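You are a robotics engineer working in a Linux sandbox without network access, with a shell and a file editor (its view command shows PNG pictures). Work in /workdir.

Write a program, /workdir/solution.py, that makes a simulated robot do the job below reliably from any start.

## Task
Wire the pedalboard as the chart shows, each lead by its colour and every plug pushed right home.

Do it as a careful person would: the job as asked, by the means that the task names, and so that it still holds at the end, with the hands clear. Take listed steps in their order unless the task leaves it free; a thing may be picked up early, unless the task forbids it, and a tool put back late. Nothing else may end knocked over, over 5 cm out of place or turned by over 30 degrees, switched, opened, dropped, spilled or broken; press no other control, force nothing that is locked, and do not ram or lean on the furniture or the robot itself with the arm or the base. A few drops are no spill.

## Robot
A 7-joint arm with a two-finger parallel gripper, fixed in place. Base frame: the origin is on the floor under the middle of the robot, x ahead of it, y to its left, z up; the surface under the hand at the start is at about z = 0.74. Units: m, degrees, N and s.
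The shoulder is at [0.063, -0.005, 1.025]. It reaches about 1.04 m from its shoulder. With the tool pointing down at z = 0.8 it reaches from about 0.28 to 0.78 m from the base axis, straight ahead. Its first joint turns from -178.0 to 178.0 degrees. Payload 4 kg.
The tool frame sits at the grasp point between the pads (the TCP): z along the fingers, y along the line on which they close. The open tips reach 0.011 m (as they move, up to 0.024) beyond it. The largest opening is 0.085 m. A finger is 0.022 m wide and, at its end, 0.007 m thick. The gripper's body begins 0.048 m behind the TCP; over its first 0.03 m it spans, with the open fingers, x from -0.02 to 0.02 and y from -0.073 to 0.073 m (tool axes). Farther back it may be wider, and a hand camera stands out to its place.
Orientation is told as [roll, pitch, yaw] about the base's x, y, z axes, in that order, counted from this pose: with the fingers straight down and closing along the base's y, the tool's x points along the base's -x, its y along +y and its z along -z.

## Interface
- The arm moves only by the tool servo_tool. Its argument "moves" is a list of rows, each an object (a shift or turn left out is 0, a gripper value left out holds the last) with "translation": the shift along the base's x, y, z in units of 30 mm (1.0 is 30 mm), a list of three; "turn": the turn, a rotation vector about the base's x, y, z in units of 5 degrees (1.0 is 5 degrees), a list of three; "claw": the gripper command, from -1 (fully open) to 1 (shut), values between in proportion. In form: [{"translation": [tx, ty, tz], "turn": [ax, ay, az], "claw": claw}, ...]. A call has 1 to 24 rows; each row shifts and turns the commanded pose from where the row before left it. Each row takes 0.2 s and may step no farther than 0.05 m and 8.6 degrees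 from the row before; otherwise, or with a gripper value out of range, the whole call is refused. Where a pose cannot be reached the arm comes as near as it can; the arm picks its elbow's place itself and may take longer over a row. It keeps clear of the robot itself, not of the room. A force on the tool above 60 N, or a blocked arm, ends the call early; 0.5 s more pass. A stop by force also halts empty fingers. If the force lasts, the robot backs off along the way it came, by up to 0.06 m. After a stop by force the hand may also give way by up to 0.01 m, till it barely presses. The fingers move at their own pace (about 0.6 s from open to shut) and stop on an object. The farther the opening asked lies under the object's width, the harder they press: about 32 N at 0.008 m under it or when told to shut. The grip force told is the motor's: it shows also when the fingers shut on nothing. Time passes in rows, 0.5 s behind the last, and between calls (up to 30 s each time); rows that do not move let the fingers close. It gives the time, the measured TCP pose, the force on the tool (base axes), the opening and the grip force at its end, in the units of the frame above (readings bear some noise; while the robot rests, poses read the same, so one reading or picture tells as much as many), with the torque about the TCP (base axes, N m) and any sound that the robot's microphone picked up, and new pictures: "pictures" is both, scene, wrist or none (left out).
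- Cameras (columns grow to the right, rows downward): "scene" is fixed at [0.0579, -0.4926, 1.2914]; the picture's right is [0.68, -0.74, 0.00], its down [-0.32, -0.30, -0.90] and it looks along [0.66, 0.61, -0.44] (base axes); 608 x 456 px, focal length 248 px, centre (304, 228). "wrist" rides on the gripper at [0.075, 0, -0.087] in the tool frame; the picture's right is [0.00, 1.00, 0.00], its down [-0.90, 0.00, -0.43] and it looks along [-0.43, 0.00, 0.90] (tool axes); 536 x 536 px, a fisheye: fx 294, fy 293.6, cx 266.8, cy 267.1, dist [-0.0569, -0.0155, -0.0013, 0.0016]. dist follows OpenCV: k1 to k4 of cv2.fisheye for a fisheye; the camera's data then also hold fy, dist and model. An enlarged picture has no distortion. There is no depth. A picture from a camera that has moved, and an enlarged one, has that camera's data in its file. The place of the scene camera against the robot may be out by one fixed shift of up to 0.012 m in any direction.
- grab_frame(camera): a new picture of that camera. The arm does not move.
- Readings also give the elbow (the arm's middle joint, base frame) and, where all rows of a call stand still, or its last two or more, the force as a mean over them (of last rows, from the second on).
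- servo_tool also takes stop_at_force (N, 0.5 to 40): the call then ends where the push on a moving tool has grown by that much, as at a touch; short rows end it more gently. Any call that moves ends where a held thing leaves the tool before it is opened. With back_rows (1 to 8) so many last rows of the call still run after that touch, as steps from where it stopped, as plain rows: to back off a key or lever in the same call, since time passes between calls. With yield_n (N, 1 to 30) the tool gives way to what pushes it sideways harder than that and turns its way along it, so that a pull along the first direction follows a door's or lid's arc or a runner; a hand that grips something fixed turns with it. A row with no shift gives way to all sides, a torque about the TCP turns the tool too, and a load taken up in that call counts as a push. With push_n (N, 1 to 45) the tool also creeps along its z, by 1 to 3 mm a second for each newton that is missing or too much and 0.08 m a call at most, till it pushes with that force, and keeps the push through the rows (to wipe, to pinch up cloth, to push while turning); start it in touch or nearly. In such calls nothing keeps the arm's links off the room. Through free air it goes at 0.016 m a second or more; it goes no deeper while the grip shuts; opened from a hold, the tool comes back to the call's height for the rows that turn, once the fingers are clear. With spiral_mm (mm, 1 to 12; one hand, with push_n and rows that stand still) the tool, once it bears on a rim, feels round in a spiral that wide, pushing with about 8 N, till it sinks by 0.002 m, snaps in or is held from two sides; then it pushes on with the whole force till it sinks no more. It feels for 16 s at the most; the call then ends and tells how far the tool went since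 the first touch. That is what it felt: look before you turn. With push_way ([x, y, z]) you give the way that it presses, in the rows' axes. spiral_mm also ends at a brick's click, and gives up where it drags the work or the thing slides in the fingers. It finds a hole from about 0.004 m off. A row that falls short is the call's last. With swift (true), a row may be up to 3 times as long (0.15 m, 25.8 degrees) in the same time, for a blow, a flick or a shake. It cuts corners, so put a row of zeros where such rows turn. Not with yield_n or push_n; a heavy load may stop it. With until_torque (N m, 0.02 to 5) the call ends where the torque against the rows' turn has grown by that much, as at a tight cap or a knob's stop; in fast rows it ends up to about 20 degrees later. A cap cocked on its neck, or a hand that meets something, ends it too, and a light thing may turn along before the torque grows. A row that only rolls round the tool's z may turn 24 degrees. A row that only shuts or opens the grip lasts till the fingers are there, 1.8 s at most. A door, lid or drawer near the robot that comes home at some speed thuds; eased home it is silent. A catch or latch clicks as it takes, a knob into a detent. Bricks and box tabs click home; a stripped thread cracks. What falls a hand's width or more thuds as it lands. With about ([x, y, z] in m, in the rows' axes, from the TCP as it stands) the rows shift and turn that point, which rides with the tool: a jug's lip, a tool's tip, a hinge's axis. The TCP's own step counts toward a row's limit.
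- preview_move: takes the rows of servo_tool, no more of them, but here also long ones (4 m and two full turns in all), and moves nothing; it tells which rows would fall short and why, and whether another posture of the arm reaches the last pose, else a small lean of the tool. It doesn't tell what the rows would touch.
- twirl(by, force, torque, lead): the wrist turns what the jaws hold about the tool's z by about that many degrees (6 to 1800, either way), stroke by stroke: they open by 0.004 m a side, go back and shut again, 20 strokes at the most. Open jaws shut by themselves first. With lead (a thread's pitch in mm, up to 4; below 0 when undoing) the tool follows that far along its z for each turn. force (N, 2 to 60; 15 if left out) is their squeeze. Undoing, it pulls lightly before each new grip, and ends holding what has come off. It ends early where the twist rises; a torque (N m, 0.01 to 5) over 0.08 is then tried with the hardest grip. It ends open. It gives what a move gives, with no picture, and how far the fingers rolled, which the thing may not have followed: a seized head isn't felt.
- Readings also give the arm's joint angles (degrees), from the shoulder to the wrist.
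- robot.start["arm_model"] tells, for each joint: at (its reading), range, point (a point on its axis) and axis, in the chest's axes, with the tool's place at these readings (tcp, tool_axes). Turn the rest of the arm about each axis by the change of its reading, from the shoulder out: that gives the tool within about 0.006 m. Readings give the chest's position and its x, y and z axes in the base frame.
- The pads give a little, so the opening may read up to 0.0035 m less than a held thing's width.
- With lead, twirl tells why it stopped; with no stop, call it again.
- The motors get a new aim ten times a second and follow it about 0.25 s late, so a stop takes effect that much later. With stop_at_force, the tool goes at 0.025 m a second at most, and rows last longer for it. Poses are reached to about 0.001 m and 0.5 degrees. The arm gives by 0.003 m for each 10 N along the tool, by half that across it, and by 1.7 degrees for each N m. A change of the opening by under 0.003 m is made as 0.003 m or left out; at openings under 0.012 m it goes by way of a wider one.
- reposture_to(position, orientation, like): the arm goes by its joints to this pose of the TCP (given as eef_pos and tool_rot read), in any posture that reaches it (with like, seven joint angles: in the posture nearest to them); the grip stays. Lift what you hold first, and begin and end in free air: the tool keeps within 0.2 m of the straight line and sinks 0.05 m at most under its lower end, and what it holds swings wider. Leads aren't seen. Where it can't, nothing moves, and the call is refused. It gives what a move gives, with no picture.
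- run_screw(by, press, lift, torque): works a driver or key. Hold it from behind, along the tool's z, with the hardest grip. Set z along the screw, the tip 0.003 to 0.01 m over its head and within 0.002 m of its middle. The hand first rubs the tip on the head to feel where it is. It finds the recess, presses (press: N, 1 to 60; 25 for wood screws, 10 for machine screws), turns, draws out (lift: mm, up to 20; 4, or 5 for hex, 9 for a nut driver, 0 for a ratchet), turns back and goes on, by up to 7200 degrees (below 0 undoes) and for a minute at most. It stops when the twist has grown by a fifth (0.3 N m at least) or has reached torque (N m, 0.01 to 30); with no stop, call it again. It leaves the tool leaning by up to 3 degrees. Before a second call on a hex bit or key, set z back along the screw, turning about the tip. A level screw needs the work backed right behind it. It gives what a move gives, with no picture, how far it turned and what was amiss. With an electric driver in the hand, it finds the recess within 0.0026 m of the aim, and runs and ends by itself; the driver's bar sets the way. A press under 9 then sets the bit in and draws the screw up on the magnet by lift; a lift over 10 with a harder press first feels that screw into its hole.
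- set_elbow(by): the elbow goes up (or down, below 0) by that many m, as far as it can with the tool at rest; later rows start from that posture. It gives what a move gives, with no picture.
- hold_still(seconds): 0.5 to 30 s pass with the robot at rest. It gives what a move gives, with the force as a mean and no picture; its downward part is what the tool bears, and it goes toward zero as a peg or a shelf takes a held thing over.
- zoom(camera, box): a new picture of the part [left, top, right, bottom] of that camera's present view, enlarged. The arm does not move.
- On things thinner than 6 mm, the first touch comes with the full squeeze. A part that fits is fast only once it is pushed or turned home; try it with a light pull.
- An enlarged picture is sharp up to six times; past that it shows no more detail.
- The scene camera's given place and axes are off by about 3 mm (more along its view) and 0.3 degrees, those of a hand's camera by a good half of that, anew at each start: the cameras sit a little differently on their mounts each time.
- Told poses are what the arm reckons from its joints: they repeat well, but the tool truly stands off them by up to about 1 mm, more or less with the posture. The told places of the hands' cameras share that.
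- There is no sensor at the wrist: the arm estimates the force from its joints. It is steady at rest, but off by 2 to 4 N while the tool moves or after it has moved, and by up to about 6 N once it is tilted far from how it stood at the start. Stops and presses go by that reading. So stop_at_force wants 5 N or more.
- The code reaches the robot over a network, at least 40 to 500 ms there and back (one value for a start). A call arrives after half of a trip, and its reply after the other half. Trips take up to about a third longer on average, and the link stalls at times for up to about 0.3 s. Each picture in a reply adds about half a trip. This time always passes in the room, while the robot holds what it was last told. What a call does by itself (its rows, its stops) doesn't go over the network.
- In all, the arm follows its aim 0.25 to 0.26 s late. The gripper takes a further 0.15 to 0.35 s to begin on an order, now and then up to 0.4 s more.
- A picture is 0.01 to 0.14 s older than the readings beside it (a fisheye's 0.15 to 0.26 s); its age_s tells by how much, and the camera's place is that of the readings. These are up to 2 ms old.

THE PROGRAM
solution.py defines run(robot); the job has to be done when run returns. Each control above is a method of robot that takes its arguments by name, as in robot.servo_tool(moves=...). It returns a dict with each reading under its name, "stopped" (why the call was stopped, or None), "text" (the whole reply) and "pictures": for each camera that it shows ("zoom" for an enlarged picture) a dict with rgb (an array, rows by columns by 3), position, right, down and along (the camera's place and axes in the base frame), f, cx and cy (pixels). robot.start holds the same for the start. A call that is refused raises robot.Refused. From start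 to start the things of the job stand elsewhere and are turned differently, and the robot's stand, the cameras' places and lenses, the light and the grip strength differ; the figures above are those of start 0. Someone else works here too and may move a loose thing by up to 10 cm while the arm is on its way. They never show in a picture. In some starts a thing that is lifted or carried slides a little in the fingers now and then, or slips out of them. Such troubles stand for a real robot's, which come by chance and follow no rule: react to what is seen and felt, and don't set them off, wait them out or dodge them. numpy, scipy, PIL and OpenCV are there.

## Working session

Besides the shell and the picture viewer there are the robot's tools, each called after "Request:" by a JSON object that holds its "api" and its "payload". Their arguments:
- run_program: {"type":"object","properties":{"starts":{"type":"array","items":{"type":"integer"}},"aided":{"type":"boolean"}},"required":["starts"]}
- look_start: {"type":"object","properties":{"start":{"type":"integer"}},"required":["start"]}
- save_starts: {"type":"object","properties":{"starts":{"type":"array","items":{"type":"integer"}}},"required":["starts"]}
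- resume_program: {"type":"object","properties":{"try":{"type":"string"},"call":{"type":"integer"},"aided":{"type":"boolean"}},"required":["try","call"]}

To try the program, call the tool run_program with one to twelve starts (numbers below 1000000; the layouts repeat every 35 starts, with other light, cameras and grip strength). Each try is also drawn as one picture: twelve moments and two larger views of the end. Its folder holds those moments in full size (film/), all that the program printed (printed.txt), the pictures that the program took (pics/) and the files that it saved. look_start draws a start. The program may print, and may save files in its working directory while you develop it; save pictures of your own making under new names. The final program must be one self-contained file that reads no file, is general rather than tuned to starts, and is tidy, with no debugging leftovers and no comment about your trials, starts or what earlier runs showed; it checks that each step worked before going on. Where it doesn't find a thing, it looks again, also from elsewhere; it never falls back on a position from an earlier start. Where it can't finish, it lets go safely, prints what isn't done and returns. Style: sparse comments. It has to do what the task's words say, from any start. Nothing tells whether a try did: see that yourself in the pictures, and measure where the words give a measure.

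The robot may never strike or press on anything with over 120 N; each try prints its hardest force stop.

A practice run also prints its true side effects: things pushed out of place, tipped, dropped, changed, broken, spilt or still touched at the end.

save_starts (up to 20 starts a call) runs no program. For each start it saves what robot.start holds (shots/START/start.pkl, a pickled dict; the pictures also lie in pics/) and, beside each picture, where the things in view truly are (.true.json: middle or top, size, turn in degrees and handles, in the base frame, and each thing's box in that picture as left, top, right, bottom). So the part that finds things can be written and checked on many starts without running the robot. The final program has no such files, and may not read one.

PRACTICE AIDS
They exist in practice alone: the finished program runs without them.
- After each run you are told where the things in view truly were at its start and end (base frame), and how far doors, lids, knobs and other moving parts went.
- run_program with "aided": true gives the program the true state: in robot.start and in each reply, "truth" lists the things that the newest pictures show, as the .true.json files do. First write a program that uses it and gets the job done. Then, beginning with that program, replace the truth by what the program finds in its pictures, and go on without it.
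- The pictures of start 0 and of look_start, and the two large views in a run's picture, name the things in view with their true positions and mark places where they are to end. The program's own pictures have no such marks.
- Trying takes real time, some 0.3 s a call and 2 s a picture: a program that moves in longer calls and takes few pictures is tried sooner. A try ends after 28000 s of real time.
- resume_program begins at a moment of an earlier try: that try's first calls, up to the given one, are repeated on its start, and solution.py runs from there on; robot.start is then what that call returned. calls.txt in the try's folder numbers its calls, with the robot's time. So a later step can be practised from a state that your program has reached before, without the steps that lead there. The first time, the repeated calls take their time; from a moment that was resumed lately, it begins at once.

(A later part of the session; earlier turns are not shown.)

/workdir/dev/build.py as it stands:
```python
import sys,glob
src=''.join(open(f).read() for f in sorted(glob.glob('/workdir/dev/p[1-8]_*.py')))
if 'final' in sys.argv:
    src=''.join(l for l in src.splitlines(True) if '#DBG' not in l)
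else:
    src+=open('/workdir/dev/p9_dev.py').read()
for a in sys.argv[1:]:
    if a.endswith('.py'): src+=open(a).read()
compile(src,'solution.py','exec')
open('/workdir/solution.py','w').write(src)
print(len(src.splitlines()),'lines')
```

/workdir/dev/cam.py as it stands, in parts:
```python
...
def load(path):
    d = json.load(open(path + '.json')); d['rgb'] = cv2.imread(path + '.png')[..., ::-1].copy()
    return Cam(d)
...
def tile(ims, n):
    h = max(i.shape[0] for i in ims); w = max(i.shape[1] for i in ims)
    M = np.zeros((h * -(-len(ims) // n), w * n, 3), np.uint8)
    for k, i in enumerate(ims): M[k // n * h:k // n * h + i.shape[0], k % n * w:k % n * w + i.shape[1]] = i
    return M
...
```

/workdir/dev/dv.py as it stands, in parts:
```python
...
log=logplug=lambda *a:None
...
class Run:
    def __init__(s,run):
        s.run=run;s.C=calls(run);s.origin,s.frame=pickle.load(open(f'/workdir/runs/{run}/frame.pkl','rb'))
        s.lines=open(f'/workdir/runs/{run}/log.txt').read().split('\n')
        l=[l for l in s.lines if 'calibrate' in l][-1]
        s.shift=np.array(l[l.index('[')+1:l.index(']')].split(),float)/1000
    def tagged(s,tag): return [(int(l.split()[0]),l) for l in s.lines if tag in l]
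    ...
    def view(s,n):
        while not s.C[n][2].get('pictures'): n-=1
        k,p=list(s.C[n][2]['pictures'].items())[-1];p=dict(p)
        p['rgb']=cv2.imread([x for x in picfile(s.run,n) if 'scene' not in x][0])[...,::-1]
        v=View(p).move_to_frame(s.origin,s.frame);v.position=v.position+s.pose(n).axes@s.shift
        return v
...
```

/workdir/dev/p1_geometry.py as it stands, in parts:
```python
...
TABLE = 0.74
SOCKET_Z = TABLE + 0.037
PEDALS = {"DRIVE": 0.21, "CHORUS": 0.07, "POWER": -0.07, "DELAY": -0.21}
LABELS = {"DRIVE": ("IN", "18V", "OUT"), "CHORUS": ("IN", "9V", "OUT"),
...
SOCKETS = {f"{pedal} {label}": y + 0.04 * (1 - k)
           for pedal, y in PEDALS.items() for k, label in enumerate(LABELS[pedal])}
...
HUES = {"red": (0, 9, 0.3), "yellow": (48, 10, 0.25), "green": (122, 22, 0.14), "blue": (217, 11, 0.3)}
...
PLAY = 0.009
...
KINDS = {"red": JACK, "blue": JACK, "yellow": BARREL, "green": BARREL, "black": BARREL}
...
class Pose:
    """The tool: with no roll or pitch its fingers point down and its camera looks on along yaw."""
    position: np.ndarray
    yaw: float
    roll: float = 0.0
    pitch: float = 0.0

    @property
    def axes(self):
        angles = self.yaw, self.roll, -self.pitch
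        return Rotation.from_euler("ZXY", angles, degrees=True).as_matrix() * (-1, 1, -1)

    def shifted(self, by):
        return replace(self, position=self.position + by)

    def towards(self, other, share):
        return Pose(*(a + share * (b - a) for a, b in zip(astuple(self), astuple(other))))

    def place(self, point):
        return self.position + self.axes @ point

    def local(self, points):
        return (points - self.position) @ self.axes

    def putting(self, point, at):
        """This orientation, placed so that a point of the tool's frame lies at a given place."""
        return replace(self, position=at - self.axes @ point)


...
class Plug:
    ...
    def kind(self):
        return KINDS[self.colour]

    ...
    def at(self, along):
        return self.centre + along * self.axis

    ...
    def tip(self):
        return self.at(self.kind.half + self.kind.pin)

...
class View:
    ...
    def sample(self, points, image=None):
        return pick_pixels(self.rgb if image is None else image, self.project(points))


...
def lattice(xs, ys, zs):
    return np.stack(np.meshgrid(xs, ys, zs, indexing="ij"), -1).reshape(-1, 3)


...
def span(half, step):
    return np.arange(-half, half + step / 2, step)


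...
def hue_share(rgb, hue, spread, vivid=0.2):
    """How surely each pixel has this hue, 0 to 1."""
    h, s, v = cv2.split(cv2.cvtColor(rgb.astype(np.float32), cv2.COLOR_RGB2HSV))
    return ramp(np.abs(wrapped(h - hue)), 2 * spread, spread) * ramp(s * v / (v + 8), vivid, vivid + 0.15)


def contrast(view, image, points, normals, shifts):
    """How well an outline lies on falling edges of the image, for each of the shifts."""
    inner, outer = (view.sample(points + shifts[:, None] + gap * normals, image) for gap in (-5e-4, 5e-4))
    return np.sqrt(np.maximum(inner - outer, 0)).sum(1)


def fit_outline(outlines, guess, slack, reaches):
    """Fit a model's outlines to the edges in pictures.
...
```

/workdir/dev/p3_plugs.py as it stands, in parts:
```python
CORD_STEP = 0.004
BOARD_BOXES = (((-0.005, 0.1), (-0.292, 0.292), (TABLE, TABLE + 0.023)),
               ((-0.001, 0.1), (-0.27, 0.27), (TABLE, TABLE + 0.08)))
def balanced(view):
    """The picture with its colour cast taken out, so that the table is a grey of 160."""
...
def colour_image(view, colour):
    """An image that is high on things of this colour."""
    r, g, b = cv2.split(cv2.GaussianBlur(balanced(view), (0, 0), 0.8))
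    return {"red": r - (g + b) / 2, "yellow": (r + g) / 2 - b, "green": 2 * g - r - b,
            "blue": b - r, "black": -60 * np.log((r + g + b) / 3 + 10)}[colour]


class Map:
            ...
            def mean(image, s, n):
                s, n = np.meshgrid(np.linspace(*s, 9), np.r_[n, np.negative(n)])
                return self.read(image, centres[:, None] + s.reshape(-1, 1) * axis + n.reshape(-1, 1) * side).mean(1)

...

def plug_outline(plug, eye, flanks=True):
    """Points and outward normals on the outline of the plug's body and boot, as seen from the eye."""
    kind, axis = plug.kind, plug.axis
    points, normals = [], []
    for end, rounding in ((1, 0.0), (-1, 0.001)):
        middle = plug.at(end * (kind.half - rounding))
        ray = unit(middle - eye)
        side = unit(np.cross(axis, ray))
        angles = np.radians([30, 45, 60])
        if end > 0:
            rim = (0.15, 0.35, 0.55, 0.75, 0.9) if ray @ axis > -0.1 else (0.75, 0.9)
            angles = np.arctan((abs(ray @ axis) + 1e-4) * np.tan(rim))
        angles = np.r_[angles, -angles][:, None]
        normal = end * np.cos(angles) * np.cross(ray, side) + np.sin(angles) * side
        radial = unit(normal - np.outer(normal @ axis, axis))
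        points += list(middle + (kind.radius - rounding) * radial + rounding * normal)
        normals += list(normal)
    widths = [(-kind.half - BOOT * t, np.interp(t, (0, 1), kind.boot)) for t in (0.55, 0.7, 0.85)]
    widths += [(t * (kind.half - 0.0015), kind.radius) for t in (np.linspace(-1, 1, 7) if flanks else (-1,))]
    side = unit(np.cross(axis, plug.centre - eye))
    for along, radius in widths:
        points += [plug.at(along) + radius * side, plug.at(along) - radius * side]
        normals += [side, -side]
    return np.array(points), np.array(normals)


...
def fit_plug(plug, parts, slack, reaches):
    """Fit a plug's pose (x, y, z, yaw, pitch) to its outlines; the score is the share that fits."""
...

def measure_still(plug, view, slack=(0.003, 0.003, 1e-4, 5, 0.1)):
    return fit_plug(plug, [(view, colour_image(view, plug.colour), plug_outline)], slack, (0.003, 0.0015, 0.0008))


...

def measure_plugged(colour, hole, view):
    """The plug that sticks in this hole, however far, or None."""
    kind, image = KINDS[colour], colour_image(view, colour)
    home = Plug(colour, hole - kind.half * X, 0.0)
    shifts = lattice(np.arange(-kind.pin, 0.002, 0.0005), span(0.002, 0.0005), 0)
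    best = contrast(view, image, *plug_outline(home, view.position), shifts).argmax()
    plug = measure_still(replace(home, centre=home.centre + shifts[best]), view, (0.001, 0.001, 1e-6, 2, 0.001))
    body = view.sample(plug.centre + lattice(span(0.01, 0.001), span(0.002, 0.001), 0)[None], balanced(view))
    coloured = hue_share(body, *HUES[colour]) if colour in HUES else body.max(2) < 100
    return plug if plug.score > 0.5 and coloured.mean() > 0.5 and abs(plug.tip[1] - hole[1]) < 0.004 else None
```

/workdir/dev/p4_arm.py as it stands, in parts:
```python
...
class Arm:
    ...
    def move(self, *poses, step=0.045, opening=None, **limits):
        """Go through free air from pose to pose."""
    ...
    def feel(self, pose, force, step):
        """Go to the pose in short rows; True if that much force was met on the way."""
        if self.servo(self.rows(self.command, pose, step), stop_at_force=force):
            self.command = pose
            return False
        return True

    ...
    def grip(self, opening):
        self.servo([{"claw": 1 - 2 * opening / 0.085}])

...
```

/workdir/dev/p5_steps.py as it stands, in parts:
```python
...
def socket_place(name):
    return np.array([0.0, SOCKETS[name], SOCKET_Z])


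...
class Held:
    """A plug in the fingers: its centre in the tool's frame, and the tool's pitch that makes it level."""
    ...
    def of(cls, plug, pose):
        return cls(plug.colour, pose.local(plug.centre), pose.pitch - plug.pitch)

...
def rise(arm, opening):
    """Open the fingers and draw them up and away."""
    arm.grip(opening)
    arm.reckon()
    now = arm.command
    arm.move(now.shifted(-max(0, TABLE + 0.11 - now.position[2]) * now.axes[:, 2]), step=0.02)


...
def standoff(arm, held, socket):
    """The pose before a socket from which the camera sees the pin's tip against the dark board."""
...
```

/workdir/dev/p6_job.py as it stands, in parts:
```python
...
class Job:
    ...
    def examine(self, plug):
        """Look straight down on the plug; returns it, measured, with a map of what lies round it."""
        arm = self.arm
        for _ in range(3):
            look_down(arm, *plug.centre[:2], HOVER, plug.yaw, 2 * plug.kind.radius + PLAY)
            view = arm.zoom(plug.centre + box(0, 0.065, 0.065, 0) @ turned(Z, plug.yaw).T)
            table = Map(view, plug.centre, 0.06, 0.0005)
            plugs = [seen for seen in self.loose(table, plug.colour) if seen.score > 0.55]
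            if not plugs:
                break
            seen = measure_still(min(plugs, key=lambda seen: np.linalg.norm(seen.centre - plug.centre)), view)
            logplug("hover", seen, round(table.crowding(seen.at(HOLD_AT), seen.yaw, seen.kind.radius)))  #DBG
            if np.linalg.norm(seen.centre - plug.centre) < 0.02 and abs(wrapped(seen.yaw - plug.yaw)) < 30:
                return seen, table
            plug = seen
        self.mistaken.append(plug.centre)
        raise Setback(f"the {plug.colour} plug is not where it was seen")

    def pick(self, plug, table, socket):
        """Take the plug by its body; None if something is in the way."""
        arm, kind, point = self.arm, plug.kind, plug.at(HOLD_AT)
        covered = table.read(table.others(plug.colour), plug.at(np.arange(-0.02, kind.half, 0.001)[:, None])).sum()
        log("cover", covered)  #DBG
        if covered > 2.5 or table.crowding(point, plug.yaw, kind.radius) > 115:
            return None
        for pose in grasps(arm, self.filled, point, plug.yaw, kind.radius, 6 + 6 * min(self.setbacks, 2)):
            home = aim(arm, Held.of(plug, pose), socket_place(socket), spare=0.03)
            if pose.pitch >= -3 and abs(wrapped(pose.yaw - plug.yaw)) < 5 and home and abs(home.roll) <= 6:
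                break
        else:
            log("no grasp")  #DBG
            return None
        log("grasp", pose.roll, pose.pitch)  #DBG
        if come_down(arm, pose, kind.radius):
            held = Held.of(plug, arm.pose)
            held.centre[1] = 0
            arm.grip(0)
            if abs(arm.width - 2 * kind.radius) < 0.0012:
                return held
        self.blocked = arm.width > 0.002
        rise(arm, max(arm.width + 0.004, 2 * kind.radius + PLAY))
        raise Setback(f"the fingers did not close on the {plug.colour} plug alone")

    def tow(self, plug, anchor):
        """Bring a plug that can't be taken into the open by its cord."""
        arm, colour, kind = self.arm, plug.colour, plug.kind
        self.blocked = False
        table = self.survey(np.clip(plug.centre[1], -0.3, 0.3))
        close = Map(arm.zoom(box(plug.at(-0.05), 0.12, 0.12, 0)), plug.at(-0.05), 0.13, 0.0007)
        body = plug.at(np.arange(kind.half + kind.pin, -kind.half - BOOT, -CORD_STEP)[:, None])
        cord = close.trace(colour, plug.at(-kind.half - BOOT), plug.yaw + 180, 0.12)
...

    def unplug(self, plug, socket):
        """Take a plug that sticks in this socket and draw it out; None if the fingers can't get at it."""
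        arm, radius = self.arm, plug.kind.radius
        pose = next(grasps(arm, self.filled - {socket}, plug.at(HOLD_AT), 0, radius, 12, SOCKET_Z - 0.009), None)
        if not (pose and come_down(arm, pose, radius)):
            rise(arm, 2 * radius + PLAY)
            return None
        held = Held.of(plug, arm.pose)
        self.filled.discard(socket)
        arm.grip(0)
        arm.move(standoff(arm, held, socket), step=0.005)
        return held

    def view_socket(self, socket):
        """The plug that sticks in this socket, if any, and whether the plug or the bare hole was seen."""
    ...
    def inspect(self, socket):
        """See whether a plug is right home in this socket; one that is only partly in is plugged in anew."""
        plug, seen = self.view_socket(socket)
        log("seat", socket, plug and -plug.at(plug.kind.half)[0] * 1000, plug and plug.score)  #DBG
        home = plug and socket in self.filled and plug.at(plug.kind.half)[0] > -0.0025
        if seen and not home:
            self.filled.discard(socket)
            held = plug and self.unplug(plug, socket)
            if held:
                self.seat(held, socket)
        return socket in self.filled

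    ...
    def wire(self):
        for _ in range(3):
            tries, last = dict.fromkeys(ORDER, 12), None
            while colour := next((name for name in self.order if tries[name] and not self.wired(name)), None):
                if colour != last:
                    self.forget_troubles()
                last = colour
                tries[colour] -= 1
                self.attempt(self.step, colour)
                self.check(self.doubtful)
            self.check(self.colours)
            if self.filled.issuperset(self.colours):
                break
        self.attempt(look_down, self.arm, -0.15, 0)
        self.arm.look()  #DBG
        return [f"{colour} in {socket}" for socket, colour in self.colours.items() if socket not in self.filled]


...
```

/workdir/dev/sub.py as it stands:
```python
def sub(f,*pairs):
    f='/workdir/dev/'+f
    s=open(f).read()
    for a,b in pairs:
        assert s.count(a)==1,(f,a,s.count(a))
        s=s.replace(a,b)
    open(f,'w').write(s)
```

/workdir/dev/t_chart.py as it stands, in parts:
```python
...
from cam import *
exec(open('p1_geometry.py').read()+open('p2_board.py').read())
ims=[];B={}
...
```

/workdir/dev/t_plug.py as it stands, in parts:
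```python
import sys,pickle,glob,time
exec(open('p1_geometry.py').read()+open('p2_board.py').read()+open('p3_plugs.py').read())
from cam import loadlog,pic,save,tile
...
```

View /workdir/pics/a.png

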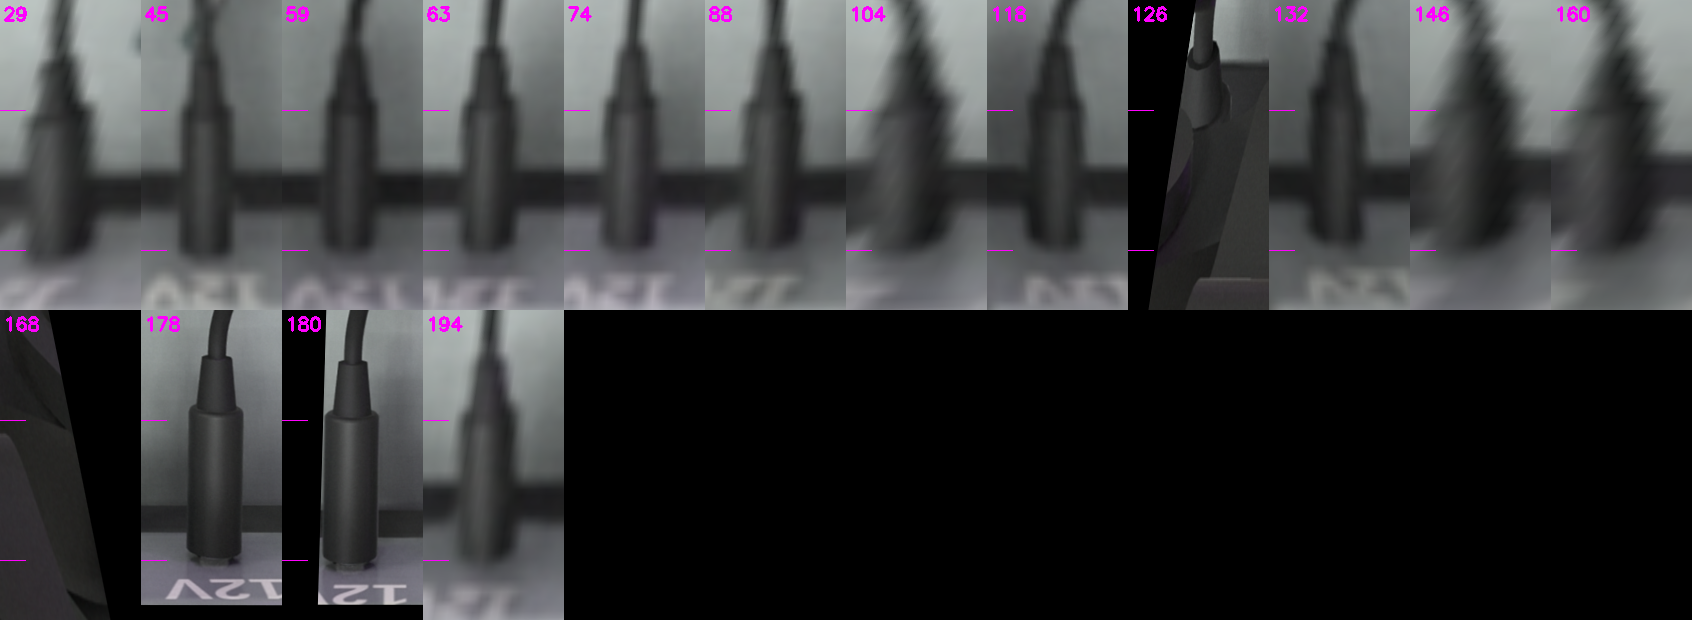

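```bash
cd /workdir/dev; cat > t_gap2.py <<'E'
from dv import *
from multiprocessing import Pool
COL={'DRIVE OUT':'red','CHORUS IN':'red','CHORUS OUT':'blue','DELAY IN':'blue','DRIVE 18V':'yellow','POWER 18V':'yellow','POWER 9V':'green','CHORUS 9V':'green','POWER 12V':'black','DELAY 12V':'black'}
def collect(run):
    r=Run(run);last={}
    for n,l in r.tagged(' seat '):
        w=l.split()
        if w[3]=='unseen': continue
        last[w[3]+' '+w[4]]=(n,w[5])
    out=[]
    for s,(n,g) in last.items():
        if s in COL and g!='None': out.append((run,s,n,float(g),r.view(n)))
    return out
if __name__=='__main__':
    runs=sorted(os.path.basename(d) for p in ('014','017','021','022') for d in glob.glob(f'/workdir/runs/{p}_start*'))
    with Pool(8) as p: D=sum(p.map(collect,runs),[])
    pickle.dump(D,open('/tmp/seats.pkl','wb'));print(len(D))
E
python3 t_gap2.py; nproc
cat > t_gap3.py <<'E'
from dv import *
from t_gap2 import COL
D=pickle.load(open('/tmp/seats.pkl','rb'))
def back_outline(plug,eye):
    p,n=plug_outline(plug,eye)
    keep=(p-plug.centre)@plug.axis<plug.kind.half-0.004
    return p[keep],n[keep]
def face(view,hole,z):
    im=cv2.GaussianBlur(view.rgb.max(2).astype(np.float32),(0,0),0.8)
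    ys=np.r_[np.arange(-0.014,-0.0095,0.0005),np.arange(0.01,0.0145,0.0005)]
    pts=lattice(0,hole[1]+ys,z);nr=np.tile(-X,(len(pts),1))
    x,s=fit_outline([(view,im,lambda p:(pts+p[0]*X,nr))],[0],[0.003],(0.002,0.001))
    return x[0],s
rows={}
for run,s,n,g,v in D:
    hole=socket_place(s);c=COL[s]
    plug=measure_plugged(c,hole,v)
    if plug is None: print('none',run,s);continue
    im=colour_image(v,c)
    home=Plug(c,hole-KINDS[c].half*X,0.0)
    shifts=lattice(np.arange(-KINDS[c].pin,0.002,0.0005),span(0.002,0.0005),0)
    b=contrast(v,im,*back_outline(home,v.position),shifts).argmax()
    p2=fit_plug(replace(home,centre=home.centre+shifts[b]),[(v,im,back_outline)],(0.001,0.001,1e-6,2,0.001),(0.002,0.001,0.0007))
    f,fs=face(v,hole,TABLE+0.02)
    rows.setdefault(run,[]).append((s,g,-p2.at(p2.kind.half)[0]*1000,p2.score,f*1000,fs,p2.yaw))
pickle.dump(rows,open('/tmp/rows.pkl','wb'))
for run,R in rows.items():
    R.sort(key=lambda r:SOCKETS[r[0]])
    print(run[4:],'back',' '.join('%5.1f'%r[2] for r in R),'| face',' '.join('%5.1f'%r[4] for r in R),'| sum',' '.join('%5.1f'%(r[2]+r[4]) for r in R))
E
python3 t_gap3.py
```

```text
328
2
start37 back  -0.4  -0.4  -0.5  -0.8  -0.1  -0.3   1.8  -0.6  -0.5  -0.5 | face   1.7   1.4   1.7   1.8   1.6   1.7   1.6   1.8   1.9   2.0 | sum   1.3   1.0   1.2   1.0   1.4   1.4   3.4   1.2   1.4   1.6
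start38 back  -0.7  -0.7  -0.8  -0.4  -0.8  -0.5  -1.0  -1.1  -1.0  -0.9 | face   1.6   1.6   2.0   1.6   1.9   1.7   1.9   2.2   2.3   2.0 | sum   0.9   0.9   1.2   1.1   1.0   1.1   0.9   1.1   1.3   1.1
start41 back   0.1  -0.6  -0.3  -0.2   0.4  -0.1   0.1  -0.6   0.5   0.6 | face   1.0   1.5   1.2   1.3   0.3   1.1   0.8   1.7   0.7   0.7 | sum   1.1   1.0   0.9   1.1   0.7   1.1   0.9   1.1   1.2   1.3
start42 back  -0.6  -0.6  -0.5  -0.3  -0.2  -0.2  -0.6  -0.1  -0.0  -1.0 | face   1.5   1.6   1.8   1.2   1.3   1.1   1.6   1.2   1.0   2.1 | sum   0.9   0.9   1.3   1.0   1.1   1.0   1.0   1.1   1.0   1.1
start43 back  -0.6  -0.8  -0.7  -0.3  -0.4  -0.4   0.1  -0.1  -0.0  -0.2 | face   1.7   1.8   1.6   1.3   1.5   1.6   1.1   1.4   1.4   1.6 | sum   1.1   1.0   1.0   1.0   1.1   1.2   1.1   1.3   1.4   1.5
start44 back   0.3  -0.2   0.4  -0.3  -0.1  -0.5  -0.4  -0.5  -0.4  -0.5 | face   0.8   1.3   1.0   1.4   1.2   1.6   1.4   1.7   1.5   1.6 | sum   1.1   1.0   1.4   1.1   1.1   1.1   1.0   1.2   1.1   1.2
start45 back  -0.1  -0.7  -0.3  -0.4  -0.7  -0.5  -1.0  -0.7  -0.9  -0.7 | face   1.0   1.8   1.6   1.6   1.9   1.6   2.1   1.8   2.1   2.0 | sum   1.0   1.1   1.3   1.3   1.2   1.2   1.1   1.2   1.2   1.3
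start46 back  -0.1   0.2   0.1   0.3  -0.0   0.3  -0.0  -0.1   0.4   0.5 | face   1.4   1.1   1.1   0.8   1.3   1.0   1.3   1.5   1.2   1.1 | sum   1.3   1.3   1.2   1.1   1.3   1.3   1.2   1.4   1.7   1.6
start47 back  -1.5  -0.8  -0.6  -0.8  -0.8  -0.9  -0.9  -0.8  -0.8 | face   2.3   1.8   1.7   2.0   1.9   2.0   2.1   1.8   1.9 | sum   0.8   1.0   1.1   1.2   1.1   1.0   1.2   1.0   1.1
start48 back  -0.6  -0.3  -0.3  -0.5  -0.1  -0.5  -0.7  -0.5  -0.5  -0.5 | face   1.6   1.2   1.3   1.5   1.3   1.6   1.7   1.7   1.5   1.9 | sum   1.0   1.0   1.0   1.1   1.3   1.1   1.0   1.2   1.1   1.4
start50 back  -0.4  -0.5  -0.5  -0.7  -0.6  -0.9  -1.0  -1.2  -1.3  -1.2 | face   1.6   1.5   1.8   1.7   1.7   1.9   1.9   2.2   2.3   2.3 | sum   1.2   1.0   1.3   1.0   1.1   1.0   1.0   1.0   1.0   1.1
start52 back  -0.7  -0.2  -0.6  -0.4  -0.5  -0.2  -0.6  -0.3  -0.5  -0.7 | face   1.6   1.4   1.6   1.5   1.7   1.3   1.6   1.3   1.6   1.9 | sum   0.9   1.2   1.0   1.1   1.1   1.1   1.0   1.1   1.2   1.2
start53 back   0.5   0.4   0.2   0.2  -0.2   0.1   0.1  -0.4  -0.4  -0.1 | face   1.0   0.7   0.9   1.0   1.4   1.1   1.1   1.7   1.8   1.4 | sum   1.5   1.1   1.0   1.2   1.1   1.3   1.2   1.3   1.4   1.2
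start54 back  -0.8   0.1  -0.1   0.3   0.0  -0.1  -0.4  -0.5  -0.3 | face   1.9   1.1   1.4   1.1   1.2   1.3   1.6   1.7   1.5 | sum   1.1   1.1   1.2   1.4   1.2   1.2   1.2   1.2   1.2
start55 back  -1.1  -0.8  -0.7  -0.7  -0.8  -0.5  -0.4  -0.6  -0.2  -0.4 | face   2.0   1.8   2.0   1.5   1.9   1.5   1.5   1.7   1.3   1.6 | sum   0.9   1.0   1.3   0.8   1.0   1.0   1.1   1.0   1.1   1.1
start56 back  -0.5  -0.6  -0.7  -0.7  -0.6  -0.4  -0.5  -0.5  -0.7  -0.8 | face   1.3   1.5   1.7   1.7   1.6   1.4   1.4   1.5   1.6   1.8 | sum   0.8   0.9   1.0   0.9   1.0   1.0   0.8   1.0   0.9   1.0
start57 back  -1.1  -0.8  -0.7  -0.7  -0.7  -0.8  -0.7  -0.9  -1.1   0.6 | face   2.2   1.9   1.8   1.9   1.8   1.9   1.7   2.1   2.3   0.5 | sum   1.0   1.2   1.2   1.2   1.1   1.2   1.1   1.2   1.2   1.1
start58 back  -0.0  -0.2  -0.0   0.0   0.2   0.2  -0.0   0.0  -0.3  -0.2 | face   1.0   1.3   1.1   1.2   1.0   0.9   1.2   1.1   1.6   1.5 | sum   1.0   1.0   1.1   1.3   1.2   1.1   1.1   1.1   1.3   1.3
start66 back  -0.9  -0.8  -0.5  -0.8  -0.5  -0.5  -0.7  -0.5  -0.4  -0.7 | face   1.9   1.8   1.6   1.8   1.5   1.6   1.7   1.5   1.6   1.7 | sum   0.9   1.0   1.1   0.9   1.0   1.1   1.0   1.1   1.2   1.1
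start67 back   0.5   0.2   0.6  -0.0  -0.2  -0.3  -0.4  -0.9  -0.6  -0.7 | face   0.8   1.0   0.8   1.2   1.3   1.6   1.7   2.1   2.2   2.3 | sum   1.3   1.2   1.4   1.2   1.1   1.3   1.3   1.3   1.5   1.5
start73 back  -0.6  -0.5  -0.3  -0.3  -0.2  -0.2  -0.3  -0.1   0.1  -0.1 | face   1.5   1.6   1.2   1.2   1.3   1.4   1.4   1.1   1.0   1.3 | sum   0.9   1.1   0.9   0.9   1.1   1.2   1.1   1.0   1.1   1.2
start74 back  -0.4  -0.2   0.0  -0.3  -0.2  -0.1  -0.1   0.0  -0.1   0.1 | face   1.3   1.3   1.1   1.5   1.5   1.4   1.1   1.1   1.4   1.3 | sum   0.9   1.1   1.1   1.2   1.3   1.3   1.0   1.1   1.3   1.4
start77 back  -0.9  -0.7  -0.5  -0.6  -0.6  -0.8  -0.8  -0.7  -0.7  -0.8 | face   1.8   1.7   1.5   1.7   1.7   1.9   1.7   1.8   1.8   1.9 | sum   0.9   1.1   1.1   1.1   1.1   1.1   0.9   1.2   1.1   1.2
start79 back  -0.6  -0.9  -0.1  -0.5   0.0  -1.6  -0.8  -0.8  -0.5  -0.8 | face   1.9   1.7   1.8   1.4   1.8   2.5   1.7   1.9   1.6   2.0 | sum   1.2   0.9   1.8   0.9   1.8   0.9   0.9   1.1   1.1   1.2
start82 back  -0.9  -0.5  -0.5  -0.2  -0.7  -0.2  -0.6  -0.6  -0.5  -0.0 | face   1.8   1.6   1.4   1.5   1.7   1.3   1.6   1.7   1.6   1.3 | sum   0.9   1.1   0.9   1.3   1.0   1.1   1.0   1.1   1.1   1.3
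start89 back  -0.4  -0.3  -0.1  -0.4   0.0  -0.3  -0.3  -0.6  -0.3  -0.4 | face   1.5   1.2   1.5   1.6   1.3   1.5   1.5   1.8   1.5   1.8 | sum   1.2   1.0   1.4   1.2   1.3   1.2   1.3   1.1   1.2   1.4
start59 back  -0.4  -0.3  -0.6  -0.4  -0.2  -0.0  -0.1   0.0  -0.3   0.4 | face   1.7   1.2   1.8   1.0   1.3   1.1   1.1   1.1   1.5   0.8 | sum   1.3   0.9   1.2   0.6   1.1   1.1   1.0   1.1   1.2   1.1
start61 back  -0.1   0.6   0.7   0.5   0.3   0.6   0.3   0.4  -0.1   0.8 | face   1.0   0.3   0.3   0.4   0.9   0.5   0.7   0.7   1.1   0.4 | sum   0.9   0.9   1.0   1.0   1.2   1.1   1.0   1.0   1.1   1.2
start63 back  -0.6  -0.8  -0.5  -0.3  -0.4  -0.1  -0.4  -0.1  -0.2  -0.1 | face   1.9   1.7   1.5   1.5   1.6   1.1   1.5   1.2   1.3   1.4 | sum   1.3   1.0   1.0   1.2   1.1   1.1   1.1   1.1   1.2   1.3
start64 back   0.4   0.7   0.9   0.2   0.4   1.1   0.5   1.9  -0.4  -0.4 | face   1.1   0.4   0.3   1.1   0.8   0.1   0.8  -0.6   2.0   1.9 | sum   1.5   1.2   1.2   1.3   1.2   1.2   1.2   1.3   1.6   1.5
start65 back  -0.9  -1.0  -0.7  -1.1  -0.8  -0.6  -1.1  -0.6  -0.5   0.1 | face   1.9   1.9   2.0   2.2   1.9   1.6   2.0   1.7   1.8   1.1 | sum   0.9   0.9   1.3   1.1   1.1   1.0   0.9   1.1   1.3   1.2
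start68 back  -0.5  -0.7  -0.0  -0.4  -0.4   0.0  -0.1   0.0   0.1   1.0 | face   1.6   1.8   1.2   1.4   1.5   1.1   1.1   1.2   1.2   0.3 | sum   1.0   1.1   1.1   1.0   1.1   1.1   1.1   1.2   1.3   1.3
start69 back   0.4  -0.5   2.4  -0.3   0.5  -0.1  -0.4   0.5  -0.0  -0.3 | face   0.7   1.7   0.4   1.5   0.6   1.3   1.6   0.7   1.4   1.7 | sum   1.1   1.2   2.8   1.2   1.1   1.2   1.2   1.2   1.4   1.5
```

```bash
cd /workdir/dev; cp -r /workdir/dev /workdir/dev_bak_022; cat x_res.py x_par.py; python3 - <<'E'
from sub import sub
sub('p1_geometry.py',
('''    def local(self, points):
        """Distances of points along the plug''','''    @property
    def gap(self):
        """How far its body stands off the sockets' face."""
        return -self.at(self.kind.half)[0]

    def local(self, points):
        """Distances of points along the plug'''),
('SOCKET_Z = TABLE + 0.037\n','BOARD_Z = TABLE + 0.023\nSOCKET_Z = TABLE + 0.037\n'))
sub('p3_plugs.py',
('(TABLE, TABLE + 0.023)),','(TABLE, BOARD_Z)),'),
('''def plug_outline(plug, eye, flanks=True):''','''def plug_outline(plug, eye, flanks=True, nose=True):'''),
('''    for end, rounding in ((1, 0.0), (-1, 0.001)):''','''    for end, rounding in ((1, 0.0), (-1, 0.001)) if nose else ((-1, 0.001),):'''),
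('''def measure_still(plug, view, slack=(0.003, 0.003, 1e-4, 5, 0.1)):
    return fit_plug(plug, [(view, colour_image(view, plug.colour), plug_outline)], slack, (0.003, 0.0015, 0.0008))
''','''def measure_lying(plug, view):
    parts = [(view, colour_image(view, plug.colour), plug_outline)]
    return fit_plug(plug, parts, (0.003, 0.003, 1e-4, 5, 0.1), (0.003, 0.0015, 0.0008))
'''),
('''def measure_plugged(colour, hole, view):
    """The plug that sticks in this hole, however far, or None."""
    kind, image = KINDS[colour], colour_image(view, colour)
    home = Plug(colour, hole - kind.half * X, 0.0)
    shifts = lattice(np.arange(-kind.pin, 0.002, 0.0005), span(0.002, 0.0005), 0)
    best = contrast(view, image, *plug_outline(home, view.position), shifts).argmax()
    plug = measure_still(replace(home, centre=home.centre + shifts[best]), view, (0.001, 0.001, 1e-6, 2, 0.001))
    body = view.sample(plug.centre + lattice(span(0.01, 0.001), span(0.002, 0.001), 0)[None], balanced(view))
    coloured = hue_share(body, *HUES[colour]) if colour in HUES else body.max(2) < 100
    return plug if plug.score > 0.5 and coloured.mean() > 0.5 and abs(plug.tip[1] - hole[1]) < 0.004 else None''',
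'''def face_error(hole, view):
    """How far from its place this view shows the foot of the pedal's face on both sides of a hole."""
    light = cv2.GaussianBlur(view.rgb.max(2).astype(np.float32), (0, 0), 0.8)
    foot = lattice(0, hole[1] + np.add.outer((-0.012, 0.012), span(0.002, 0.0005)).ravel(), BOARD_Z)
    normals = np.tile(-X, (len(foot), 1))
    (x,), share = fit_outline([(view, light, lambda x: (foot + x * X, normals))], [0], [0.003], (0.003, 0.001))
    log("face", x * 1000, share)  #DBG
    return x * X * (share > 0.4)


def measure_plugged(colour, hole, view):
    """The plug that sticks in this hole, however far, or None."""
    kind, image, outline = KINDS[colour], colour_image(view, colour), partial(plug_outline, nose=False)
    plug = Plug(colour, hole - kind.half * X, 0.0)
    shifts = lattice(np.arange(-kind.pin, 0.002, 0.0005), span(0.002, 0.0005), 0)
    plug.centre += shifts[contrast(view, image, *outline(plug, view.position), shifts).argmax()]
    plug = fit_plug(plug, [(view, image, outline)], (0.001, 0.001, 1e-6, 2, 0.001), (0.002, 0.001, 0.0007))
    body = view.sample(plug.centre + lattice(span(0.01, 0.001), span(0.002, 0.001), 0)[None], balanced(view))
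    coloured = hue_share(body, *HUES[colour]) if colour in HUES else body.max(2) < 100
    if plug.score > 0.5 and coloured.mean() > 0.5 and abs(plug.tip[1] - hole[1]) < 0.004:
        return replace(plug, centre=plug.centre - face_error(hole, view))
    return None'''))
sub('p6_job.py',('measure_still(min(','measure_lying(min('))
E
cat > t_gap3.py <<'E'
from dv import *
import dv
from t_gap2 import COL
D=pickle.load(open('/tmp/seats.pkl','rb'))
F=[]
dv.log=lambda *a:F.append(a)
rows={}
for run,s,n,g,v in D:
    plug=measure_plugged(COL[s],socket_place(s),v)
    if plug is None: print('none',run,s);continue
    rows.setdefault(run,[]).append((s,plug.gap*1000,plug.score,F[-1][2],v.position[0]))
for run,R in rows.items():
    R.sort(key=lambda r:SOCKETS[r[0]])
    print(run[4:],' '.join('%5.1f'%r[1] for r in R),'| score %.2f face %.2f camx %.3f..%.3f'%(min(r[2] for r in R),min(r[3] for r in R),min(r[4] for r in R),max(r[4] for r in R)))
E
python3 t_gap3.py
```

```text
def run(robot):
    arm = resumed(robot, RES[0], RES[1])
    job = Job(arm, {'red': ['DRIVE OUT', 'CHORUS IN'], 'blue': ['CHORUS OUT', 'DELAY IN'], 'yellow': ['DRIVE 18V', 'POWER 18V'], 'green': ['CHORUS 9V', 'POWER 9V'], 'black': ['POWER 12V', 'DELAY 12V']})
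    job.filled = set(job.colours) - set(RES[2])
    job.seen_at.update(RES[3])
    print(job.wire())
RES = ("017_start54", 171, ["DELAY IN"], {"blue": 0.25})
start37   0.2  -0.1   0.1  -0.1   0.3   0.2   2.3   0.1   0.2   0.3 | score 0.88 face 1.00 camx -0.096..-0.083
start38  -0.2  -0.1   0.1   0.1  -0.0   0.1  -0.1   0.1   0.2   0.0 | score 0.92 face 1.00 camx -0.080..-0.080
start41   0.1  -0.1  -0.2   0.0  -0.3   0.0  -0.1   0.0   0.0  -0.1 | score 0.88 face 0.78 camx -0.106..-0.080
start42  -0.2  -0.1   0.2  -0.1   0.0  -0.1  -0.0   0.0  -0.1   0.1 | score 0.85 face 0.94 camx -0.080..-0.079
start43   0.0  -0.1  -0.1  -0.0   0.1   0.1   0.0   0.1  -0.0   0.0 | score 0.92 face 1.00 camx -0.108..-0.081
start44  -0.0  -0.1   0.3   0.0   0.0   0.0  -0.1   0.1  -0.0   0.1 | score 0.96 face 1.00 camx -0.082..-0.081
start45  -0.1   0.0   0.3   0.2   0.1   0.1   0.0   0.1   0.0  -0.1 | score 0.92 face 0.78 camx -0.106..-0.080
start46   0.2   0.2   0.1   0.1   0.2   0.2   0.2   0.2   0.4   0.2 | score 0.92 face 0.94 camx -0.109..-0.081
start47  -0.1  -0.1  -0.0   0.1   0.1  -0.0   0.1  -0.0   0.0 | score 0.92 face 1.00 camx -0.081..-0.080
start48  -0.1  -0.1  -0.0   0.0   0.2   0.0  -0.0   0.1  -0.0   0.3 | score 0.96 face 1.00 camx -0.083..-0.082
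start50   0.1  -0.1   0.2  -0.1   0.1  -0.1  -0.0  -0.0  -0.1   0.0 | score 0.88 face 1.00 camx -0.081..-0.080
start52  -0.2   0.1  -0.0   0.0   0.0   0.0  -0.1   0.0   0.1   0.1 | score 0.92 face 1.00 camx -0.082..-0.080
start53   0.4   0.0   0.0   0.1   0.1   0.2   0.2   0.2   0.3   0.0 | score 0.92 face 1.00 camx -0.093..-0.079
start54   0.0   0.1   0.2   0.3   0.2   0.1   0.2   0.1   0.1 | score 0.88 face 1.00 camx -0.081..-0.080
start55  -0.1  -0.1   0.2  -0.2  -0.1  -0.1  -0.0  -0.1  -0.1  -0.0 | score 0.88 face 1.00 camx -0.086..-0.085
start56  -0.3  -0.2  -0.1  -0.2  -0.1  -0.1  -0.2  -0.1  -0.1  -0.1 | score 0.88 face 1.00 camx -0.081..-0.081
start57  -0.1   0.1   0.1   0.1   0.1   0.1  -0.0   0.1   0.1   0.0 | score 0.92 face 1.00 camx -0.081..-0.080
start58  -0.1  -0.0   0.1   0.2   0.1   0.0   0.1   0.1   0.3   0.2 | score 0.92 face 0.89 camx -0.083..-0.081
start66  -0.1  -0.1  -0.0  -0.1  -0.1  -0.0  -0.0  -0.0   0.1  -0.0 | score 0.88 face 1.00 camx -0.082..-0.081
start67   0.2   0.2   0.3   0.1   0.0   0.2   0.2   0.2   0.3   0.1 | score 0.96 face 1.00 camx -0.108..-0.081
start73  -0.1   0.0  -0.1  -0.1   0.0   0.1   0.0  -0.0  -0.0   0.2 | score 0.81 face 0.94 camx -0.079..-0.079
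start74  -0.2   0.1   0.1   0.1   0.2   0.2  -0.0   0.1   0.0   0.0 | score 0.92 face 1.00 camx -0.105..-0.079
start77  -0.2  -0.0  -0.0   0.0  -0.0   0.0  -0.1   0.1   0.0   0.1 | score 0.88 face 0.94 camx -0.081..-0.080
start79   0.1  -0.2   0.7  -0.1   0.7   0.2  -0.2   0.0   0.0   0.1 | score 0.96 face 1.00 camx -0.080..-0.079
start82  -0.1   0.0  -0.1   0.2   0.0   0.1  -0.1   0.1   0.1   0.2 | score 0.92 face 1.00 camx -0.078..-0.077
start89   0.1  -0.1   0.3   0.1   0.2   0.1   0.2   0.0   0.1   0.3 | score 0.92 face 1.00 camx -0.083..-0.082
start59   0.2  -0.1   0.1  -0.4   0.0   0.0  -0.0   0.0   0.2  -0.1 | score 0.92 face 0.94 camx -0.094..-0.080
start61  -0.1  -0.1  -0.1  -0.0   0.2   0.0  -0.0  -0.0  -0.0   0.2 | score 0.92 face 0.94 camx -0.080..-0.079
start63   0.2  -0.1  -0.1   0.1   0.1   0.0   0.1   0.0   0.1   0.1 | score 0.92 face 1.00 camx -0.091..-0.078
start64   0.4   0.1   0.1   0.2   0.1   0.1   0.1   0.2   0.5   0.3 | score 0.96 face 0.89 camx -0.096..-0.083
start65  -0.2  -0.2   0.2  -0.0  -0.0  -0.1  -0.2  -0.0   0.2   0.1 | score 0.92 face 1.00 camx -0.082..-0.081
start68  -0.0   0.0   0.1  -0.0   0.0  -0.0  -0.0   0.1   0.3   0.2 | score 0.88 face 1.00 camx -0.082..-0.080
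start69   0.0   0.1   1.7   0.1   0.0   0.1   0.1   0.1   0.2   0.0 | score 0.92 face 0.94 camx -0.109..-0.082
```

```bash
cd /workdir/dev; cat > t_gap4.py <<'E'
from dv import *
from t_gap2 import COL
for d in sorted(glob.glob('/workdir/runs/0[012][0-9]_start*')):
    run=os.path.basename(d)
    if not os.path.exists(d+'/log.txt') or not os.path.exists(d+'/frame.pkl'): continue
    L=[l for l in open(d+'/log.txt') if ' seat ' in l and 'unseen' not in l]
    L=[l for l in L if len(l.split())>5 and (l.split()[5]=='None' or (l.split()[5].replace('.','').isdigit() and float(l.split()[5])>2.5))]
    if not L: continue
    try: r=Run(run)
    except Exception as e: continue
    for l in L:
        w=l.split();s=w[3]+' '+w[4]
        try: v=r.view(int(w[0]))
        except Exception as e: print(run,'err');continue
        p=measure_plugged(COL[s],socket_place(s),v)
        print(run,l.strip(),'->',p and (round(p.gap*1000,1),round(p.score,2)))
D=pickle.load(open('/tmp/seats.pkl','rb'));bad=0
for run,s,n,g,v in D[::3]:
    for c in KINDS:
        if c!=COL[s] and measure_plugged(c,socket_place(s),v): print('wrong colour',run,s,c)
E
python3 t_gap4.py
```

```text
012_start1 251  581.5 seat DELAY IN None None -> None
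012_start1 255  586.0 seat POWER 12V None None -> None
012_start1 263  596.3 seat CHORUS OUT None None -> None
012_start1 403  856.6 seat DELAY IN None None -> None
012_start1 413  868.6 seat CHORUS OUT None None -> None
012_start1 531 1065.5 seat DELAY IN None None -> None
012_start1 541 1077.6 seat CHORUS OUT None None -> None
013_start1 181  505.9 seat POWER 12V None None -> None
014_start37 181  505.4 seat POWER 9V None None -> None
017_start47 329  748.8 seat CHORUS OUT None None -> None
017_start47 546 1114.6 seat CHORUS OUT None None -> None
017_start47 765 1491.7 seat CHORUS OUT None None -> None
017_start54 352  797.4 seat DELAY IN None None -> None
017_start54 542 1128.8 seat DELAY IN None None -> None
017_start54 766 1506.1 seat DELAY IN None None -> None
018_start47 130  697.3 seat CHORUS OUT None None -> None
021_start67 148  359.5 seat DELAY 12V None None -> None
021_start74 131  390.9 seat POWER 9V None None -> None
```

```bash
cd /workdir/dev; grep -l "seat unseen" ../runs/0*/log.txt; python3 - <<'E'
from sub import sub
sub('p6_job.py',
('''    def unplug(self, plug, socket):
        """Take a plug that sticks in this socket and draw it out; None if the fingers can't get at it."""
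''','''    def take(self, plug, socket):
        """Close the fingers on a plug that sticks in this socket; None if they can't get at it."""
'''),
('''        held = Held.of(plug, arm.pose)
        self.filled.discard(socket)
        arm.grip(0)
        arm.move(standoff(arm, held, socket), step=0.005)
        return held
''','''        held = Held.of(plug, arm.pose)
        arm.grip(0)
        return held

    def unplug(self, plug, socket):
        held = self.take(plug, socket)
        if held:
            self.filled.discard(socket)
            self.arm.move(standoff(self.arm, held, socket), step=0.005)
        return held

    def push_back(self, plug, socket):
        if self.take(plug, socket):
            self.arm.feel(self.arm.command.shifted((plug.gap + 0.008) * X), 22, 0.001)
            rise(self.arm, 2 * plug.kind.radius + PLAY)
'''),
('''        """See whether a plug is right home in this socket; one that is only partly in is plugged in anew."""
        plug, seen = self.view_socket(socket)
        log("seat", socket, plug and -plug.at(plug.kind.half)[0] * 1000, plug and plug.score)  #DBG
        home = plug and socket in self.filled and plug.at(plug.kind.half)[0] > -0.0025
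        if seen and not home:
''','''        """See whether this socket's plug is right home; if it isn't, push it back, or else plug it in anew."""
        plug, seen = self.view_socket(socket)
        if plug and socket in self.filled and 0.0005 < plug.gap < 0.003:
            log("CREPT", socket, plug.gap * 1000)  #DBG
            self.push_back(plug, socket)
            plug, seen = self.view_socket(socket)
        log("seat", socket, plug and plug.gap * 1000, plug and plug.score)  #DBG
        home = plug and socket in self.filled and plug.gap < 0.0009
        if seen and not home:
'''),
('''        for _ in range(3):
            tries, last''','''        for _ in range(4):
            tries, last'''),
('''            if self.filled.issuperset(self.colours):
                break''','''            if self.filled.issuperset(self.colours) and not self.arm.heard:
                break'''))
E
echo 'RES = ("022_start69", 172, [], {})' > x_par.py; python3 build.py x_res.py x_par.py; sed -n 170,175p ../runs/022_start69/calls.txt | cut -c1-200; cat lg.py; grep -n " seat " ../runs/014_start37/log.txt
```

```text
1480 lines
170 476.3 s servo_tool
171 478.0 s servo_tool
172 479.4 s servo_tool
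173 480.9 s servo_tool
174 481.0 s zoom
175 482.2 s servo_tool
"""anomalies of runs"""
import sys,glob,re
full='-f' in sys.argv
for a in [x for x in sys.argv[1:] if x[0]!='-']:
  for r in sorted(glob.glob(f'/workdir/runs/{a}' + ('' if 'start' in a else '_start*')),key=lambda r:int(r.split('start')[-1])):
    print('==',r.split('/')[-1])
    L=[l.rstrip() for l in open(r+'/log.txt')]
    step=None;gaps=[];nsurv=0
    for l in L:
        w=l.split()
        if len(w)<3 or not w[0].isdigit(): continue
        nums=[float(x) for x in re.findall(r'-?\d+\.?\d*',l)[2:]]
        show=False
        if w[2]=='STEP': step=l;show=full
        elif w[2]=='.': show='heard: p' in l or 'thud' in l or 'stop' in l and 'as much as was asked' not in l and 'stopped in row' not in l or 'left the' in l or 'reach' in l
        elif w[2] in('SETBACK','TOW','pinched','place','no','!refused','pushed','EXC','ANEW','SWAP'): show=True
        elif w[2]=='calibrate': show=len(nums)>3 and nums[3]<0.65
        elif w[2]=='board': show=nums[0]<11
        elif w[2]=='hover': show=full or nums[5]<0.7 or nums[6]>60
        elif w[2]=='cover': show=nums[0]>1
        elif w[2]=='grasp': show=abs(nums[0])>3 or nums[1]>15 or nums[1]<3
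        elif w[2]=='down': show=nums[2]>2.5
        elif w[2]=='in': show=full or nums[5]<0.7 or abs(nums[4])>4.5 or abs(nums[2]-777.5)>3.5
        elif w[2]=='hole': show='[]' in l
        elif w[2]=='room': show=not nums or nums[0]<2
        elif w[2]=='pressed': show='snap' not in l or 'pop' in l
        elif w[2]=='seat':
            if 'None' in l or 'unseen' in l: show=True
            else:
                g,sc=float(w[-2]),float(w[-1]);gaps.append(g);show=g>1.5 or sc<0.6
        if show:
            if step and step is not l: print(step)
            step=None
            print(re.sub(r'\s+',' ',l)[:170])
    print('   gaps %.1f..%.1f'%(min(gaps),max(gaps)) if gaps else '', 'end',L[-1][:11])
269:175  500.8 seat DELAY 12V -0.45 0.89
271:177  502.3 seat DELAY IN -2.32 0.69
273:179  504.0 seat POWER 12V -0.4 0.94
275:181  505.4 seat POWER 9V None None
277:183  507.0 seat POWER 18V -0.16 1.0
279:185  508.6 seat CHORUS OUT -0.4 0.97
281:187  510.0 seat CHORUS 9V -0.36 1.0
283:189  511.4 seat CHORUS IN -0.37 1.0
285:191  513.0 seat DRIVE OUT -0.32 0.69
287:193  514.4 seat DRIVE 18V -0.4 0.72
391:268  658.3 seat DELAY 12V -0.44 0.86
393:270  659.9 seat DELAY IN -2.16 0.69
395:272  661.5 seat POWER 12V -0.37 0.94
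397:274  663.0 seat POWER 9V -0.6 1.0
399:276  664.4 seat POWER 18V -0.06 1.0
401:278  666.0 seat CHORUS OUT -0.21 1.0
403:280  667.6 seat CHORUS 9V 1.94 1.0
405:282  669.0 seat CHORUS IN -0.51 1.0
407:284  670.7 seat DRIVE OUT -0.52 0.69
409:286  672.3 seat DRIVE 18V -0.44 0.72
```

Request:
{"api": "resume_program", "payload": {"try": "022_start69", "call": 172}}

```text
start 69: the program ran to its end; ended at 508 s after 30 calls; force stops 0; side effects: none; picture: runs/023_start69/film.png
truly, at the start (base frame, m): red patch lead middle [0.301, 0.395, 0.744]; red jack plug middle [0.382, 0.455, 0.747], turned -72.0 degrees; red jack plug middle [0.401, 0.394, 0.747], turned -72.0 degrees; blue patch lead middle [0.033, 0.616, 0.744]; blue jack plug middle [0.04, 0.73, 0.747], turned -19.0 degrees; blue jack plug middle [0.095, 0.713, 0.747], turned -18.0 degrees; yellow power lead middle [0.167, 0.456, 0.742]; yellow power plug middle [0.262, 0.522, 0.745], turned -71.0 degrees; yellow power plug middle [0.282, 0.461, 0.745], turned -71.0 degrees; green power lead middle [0.291, 0.248, 0.742]; green power plug middle [0.327, 0.338, 0.745], turned -41.0 degrees; green power plug middle [0.376, 0.296, 0.745], turned -41.0 degrees; black power lead middle [0.101, 0.574, 0.743]; black power plug middle [0.148, 0.654, 0.745], turned -50.0 degrees; black power plug middle [0.189, 0.605, 0.745], turned -50.0 degrees
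truly, at the end (base frame, m): red patch lead middle [0.183, 0.62, 0.762]; red jack plug middle [0.272, 0.64, 0.777], turned -46.0 degrees; red jack plug middle [0.23, 0.682, 0.777], turned -45.0 degrees; blue patch lead middle [0.338, 0.449, 0.767]; blue jack plug middle [0.47, 0.442, 0.777], turned -45.0 degrees; blue jack plug middle [0.329, 0.583, 0.777], turned -45.0 degrees; yellow power lead middle [0.217, 0.558, 0.76]; yellow power plug middle [0.196, 0.705, 0.777], turned -45.0 degrees; yellow power plug middle [0.366, 0.536, 0.777], turned -46.0 degrees; green power lead middle [0.294, 0.509, 0.763]; green power plug middle [0.394, 0.508, 0.777], turned -45.0 degrees; green power plug middle [0.295, 0.606, 0.777], turned -45.0 degrees; black power lead middle [0.408, 0.398, 0.777]; black power plug middle [0.493, 0.408, 0.777], turned -45.0 degrees; black power plug middle [0.423, 0.479, 0.777], turned -45.0 degrees; wiring chart middle [0.559, 0.692, 0.873], turned -44.0 degrees
[]
```

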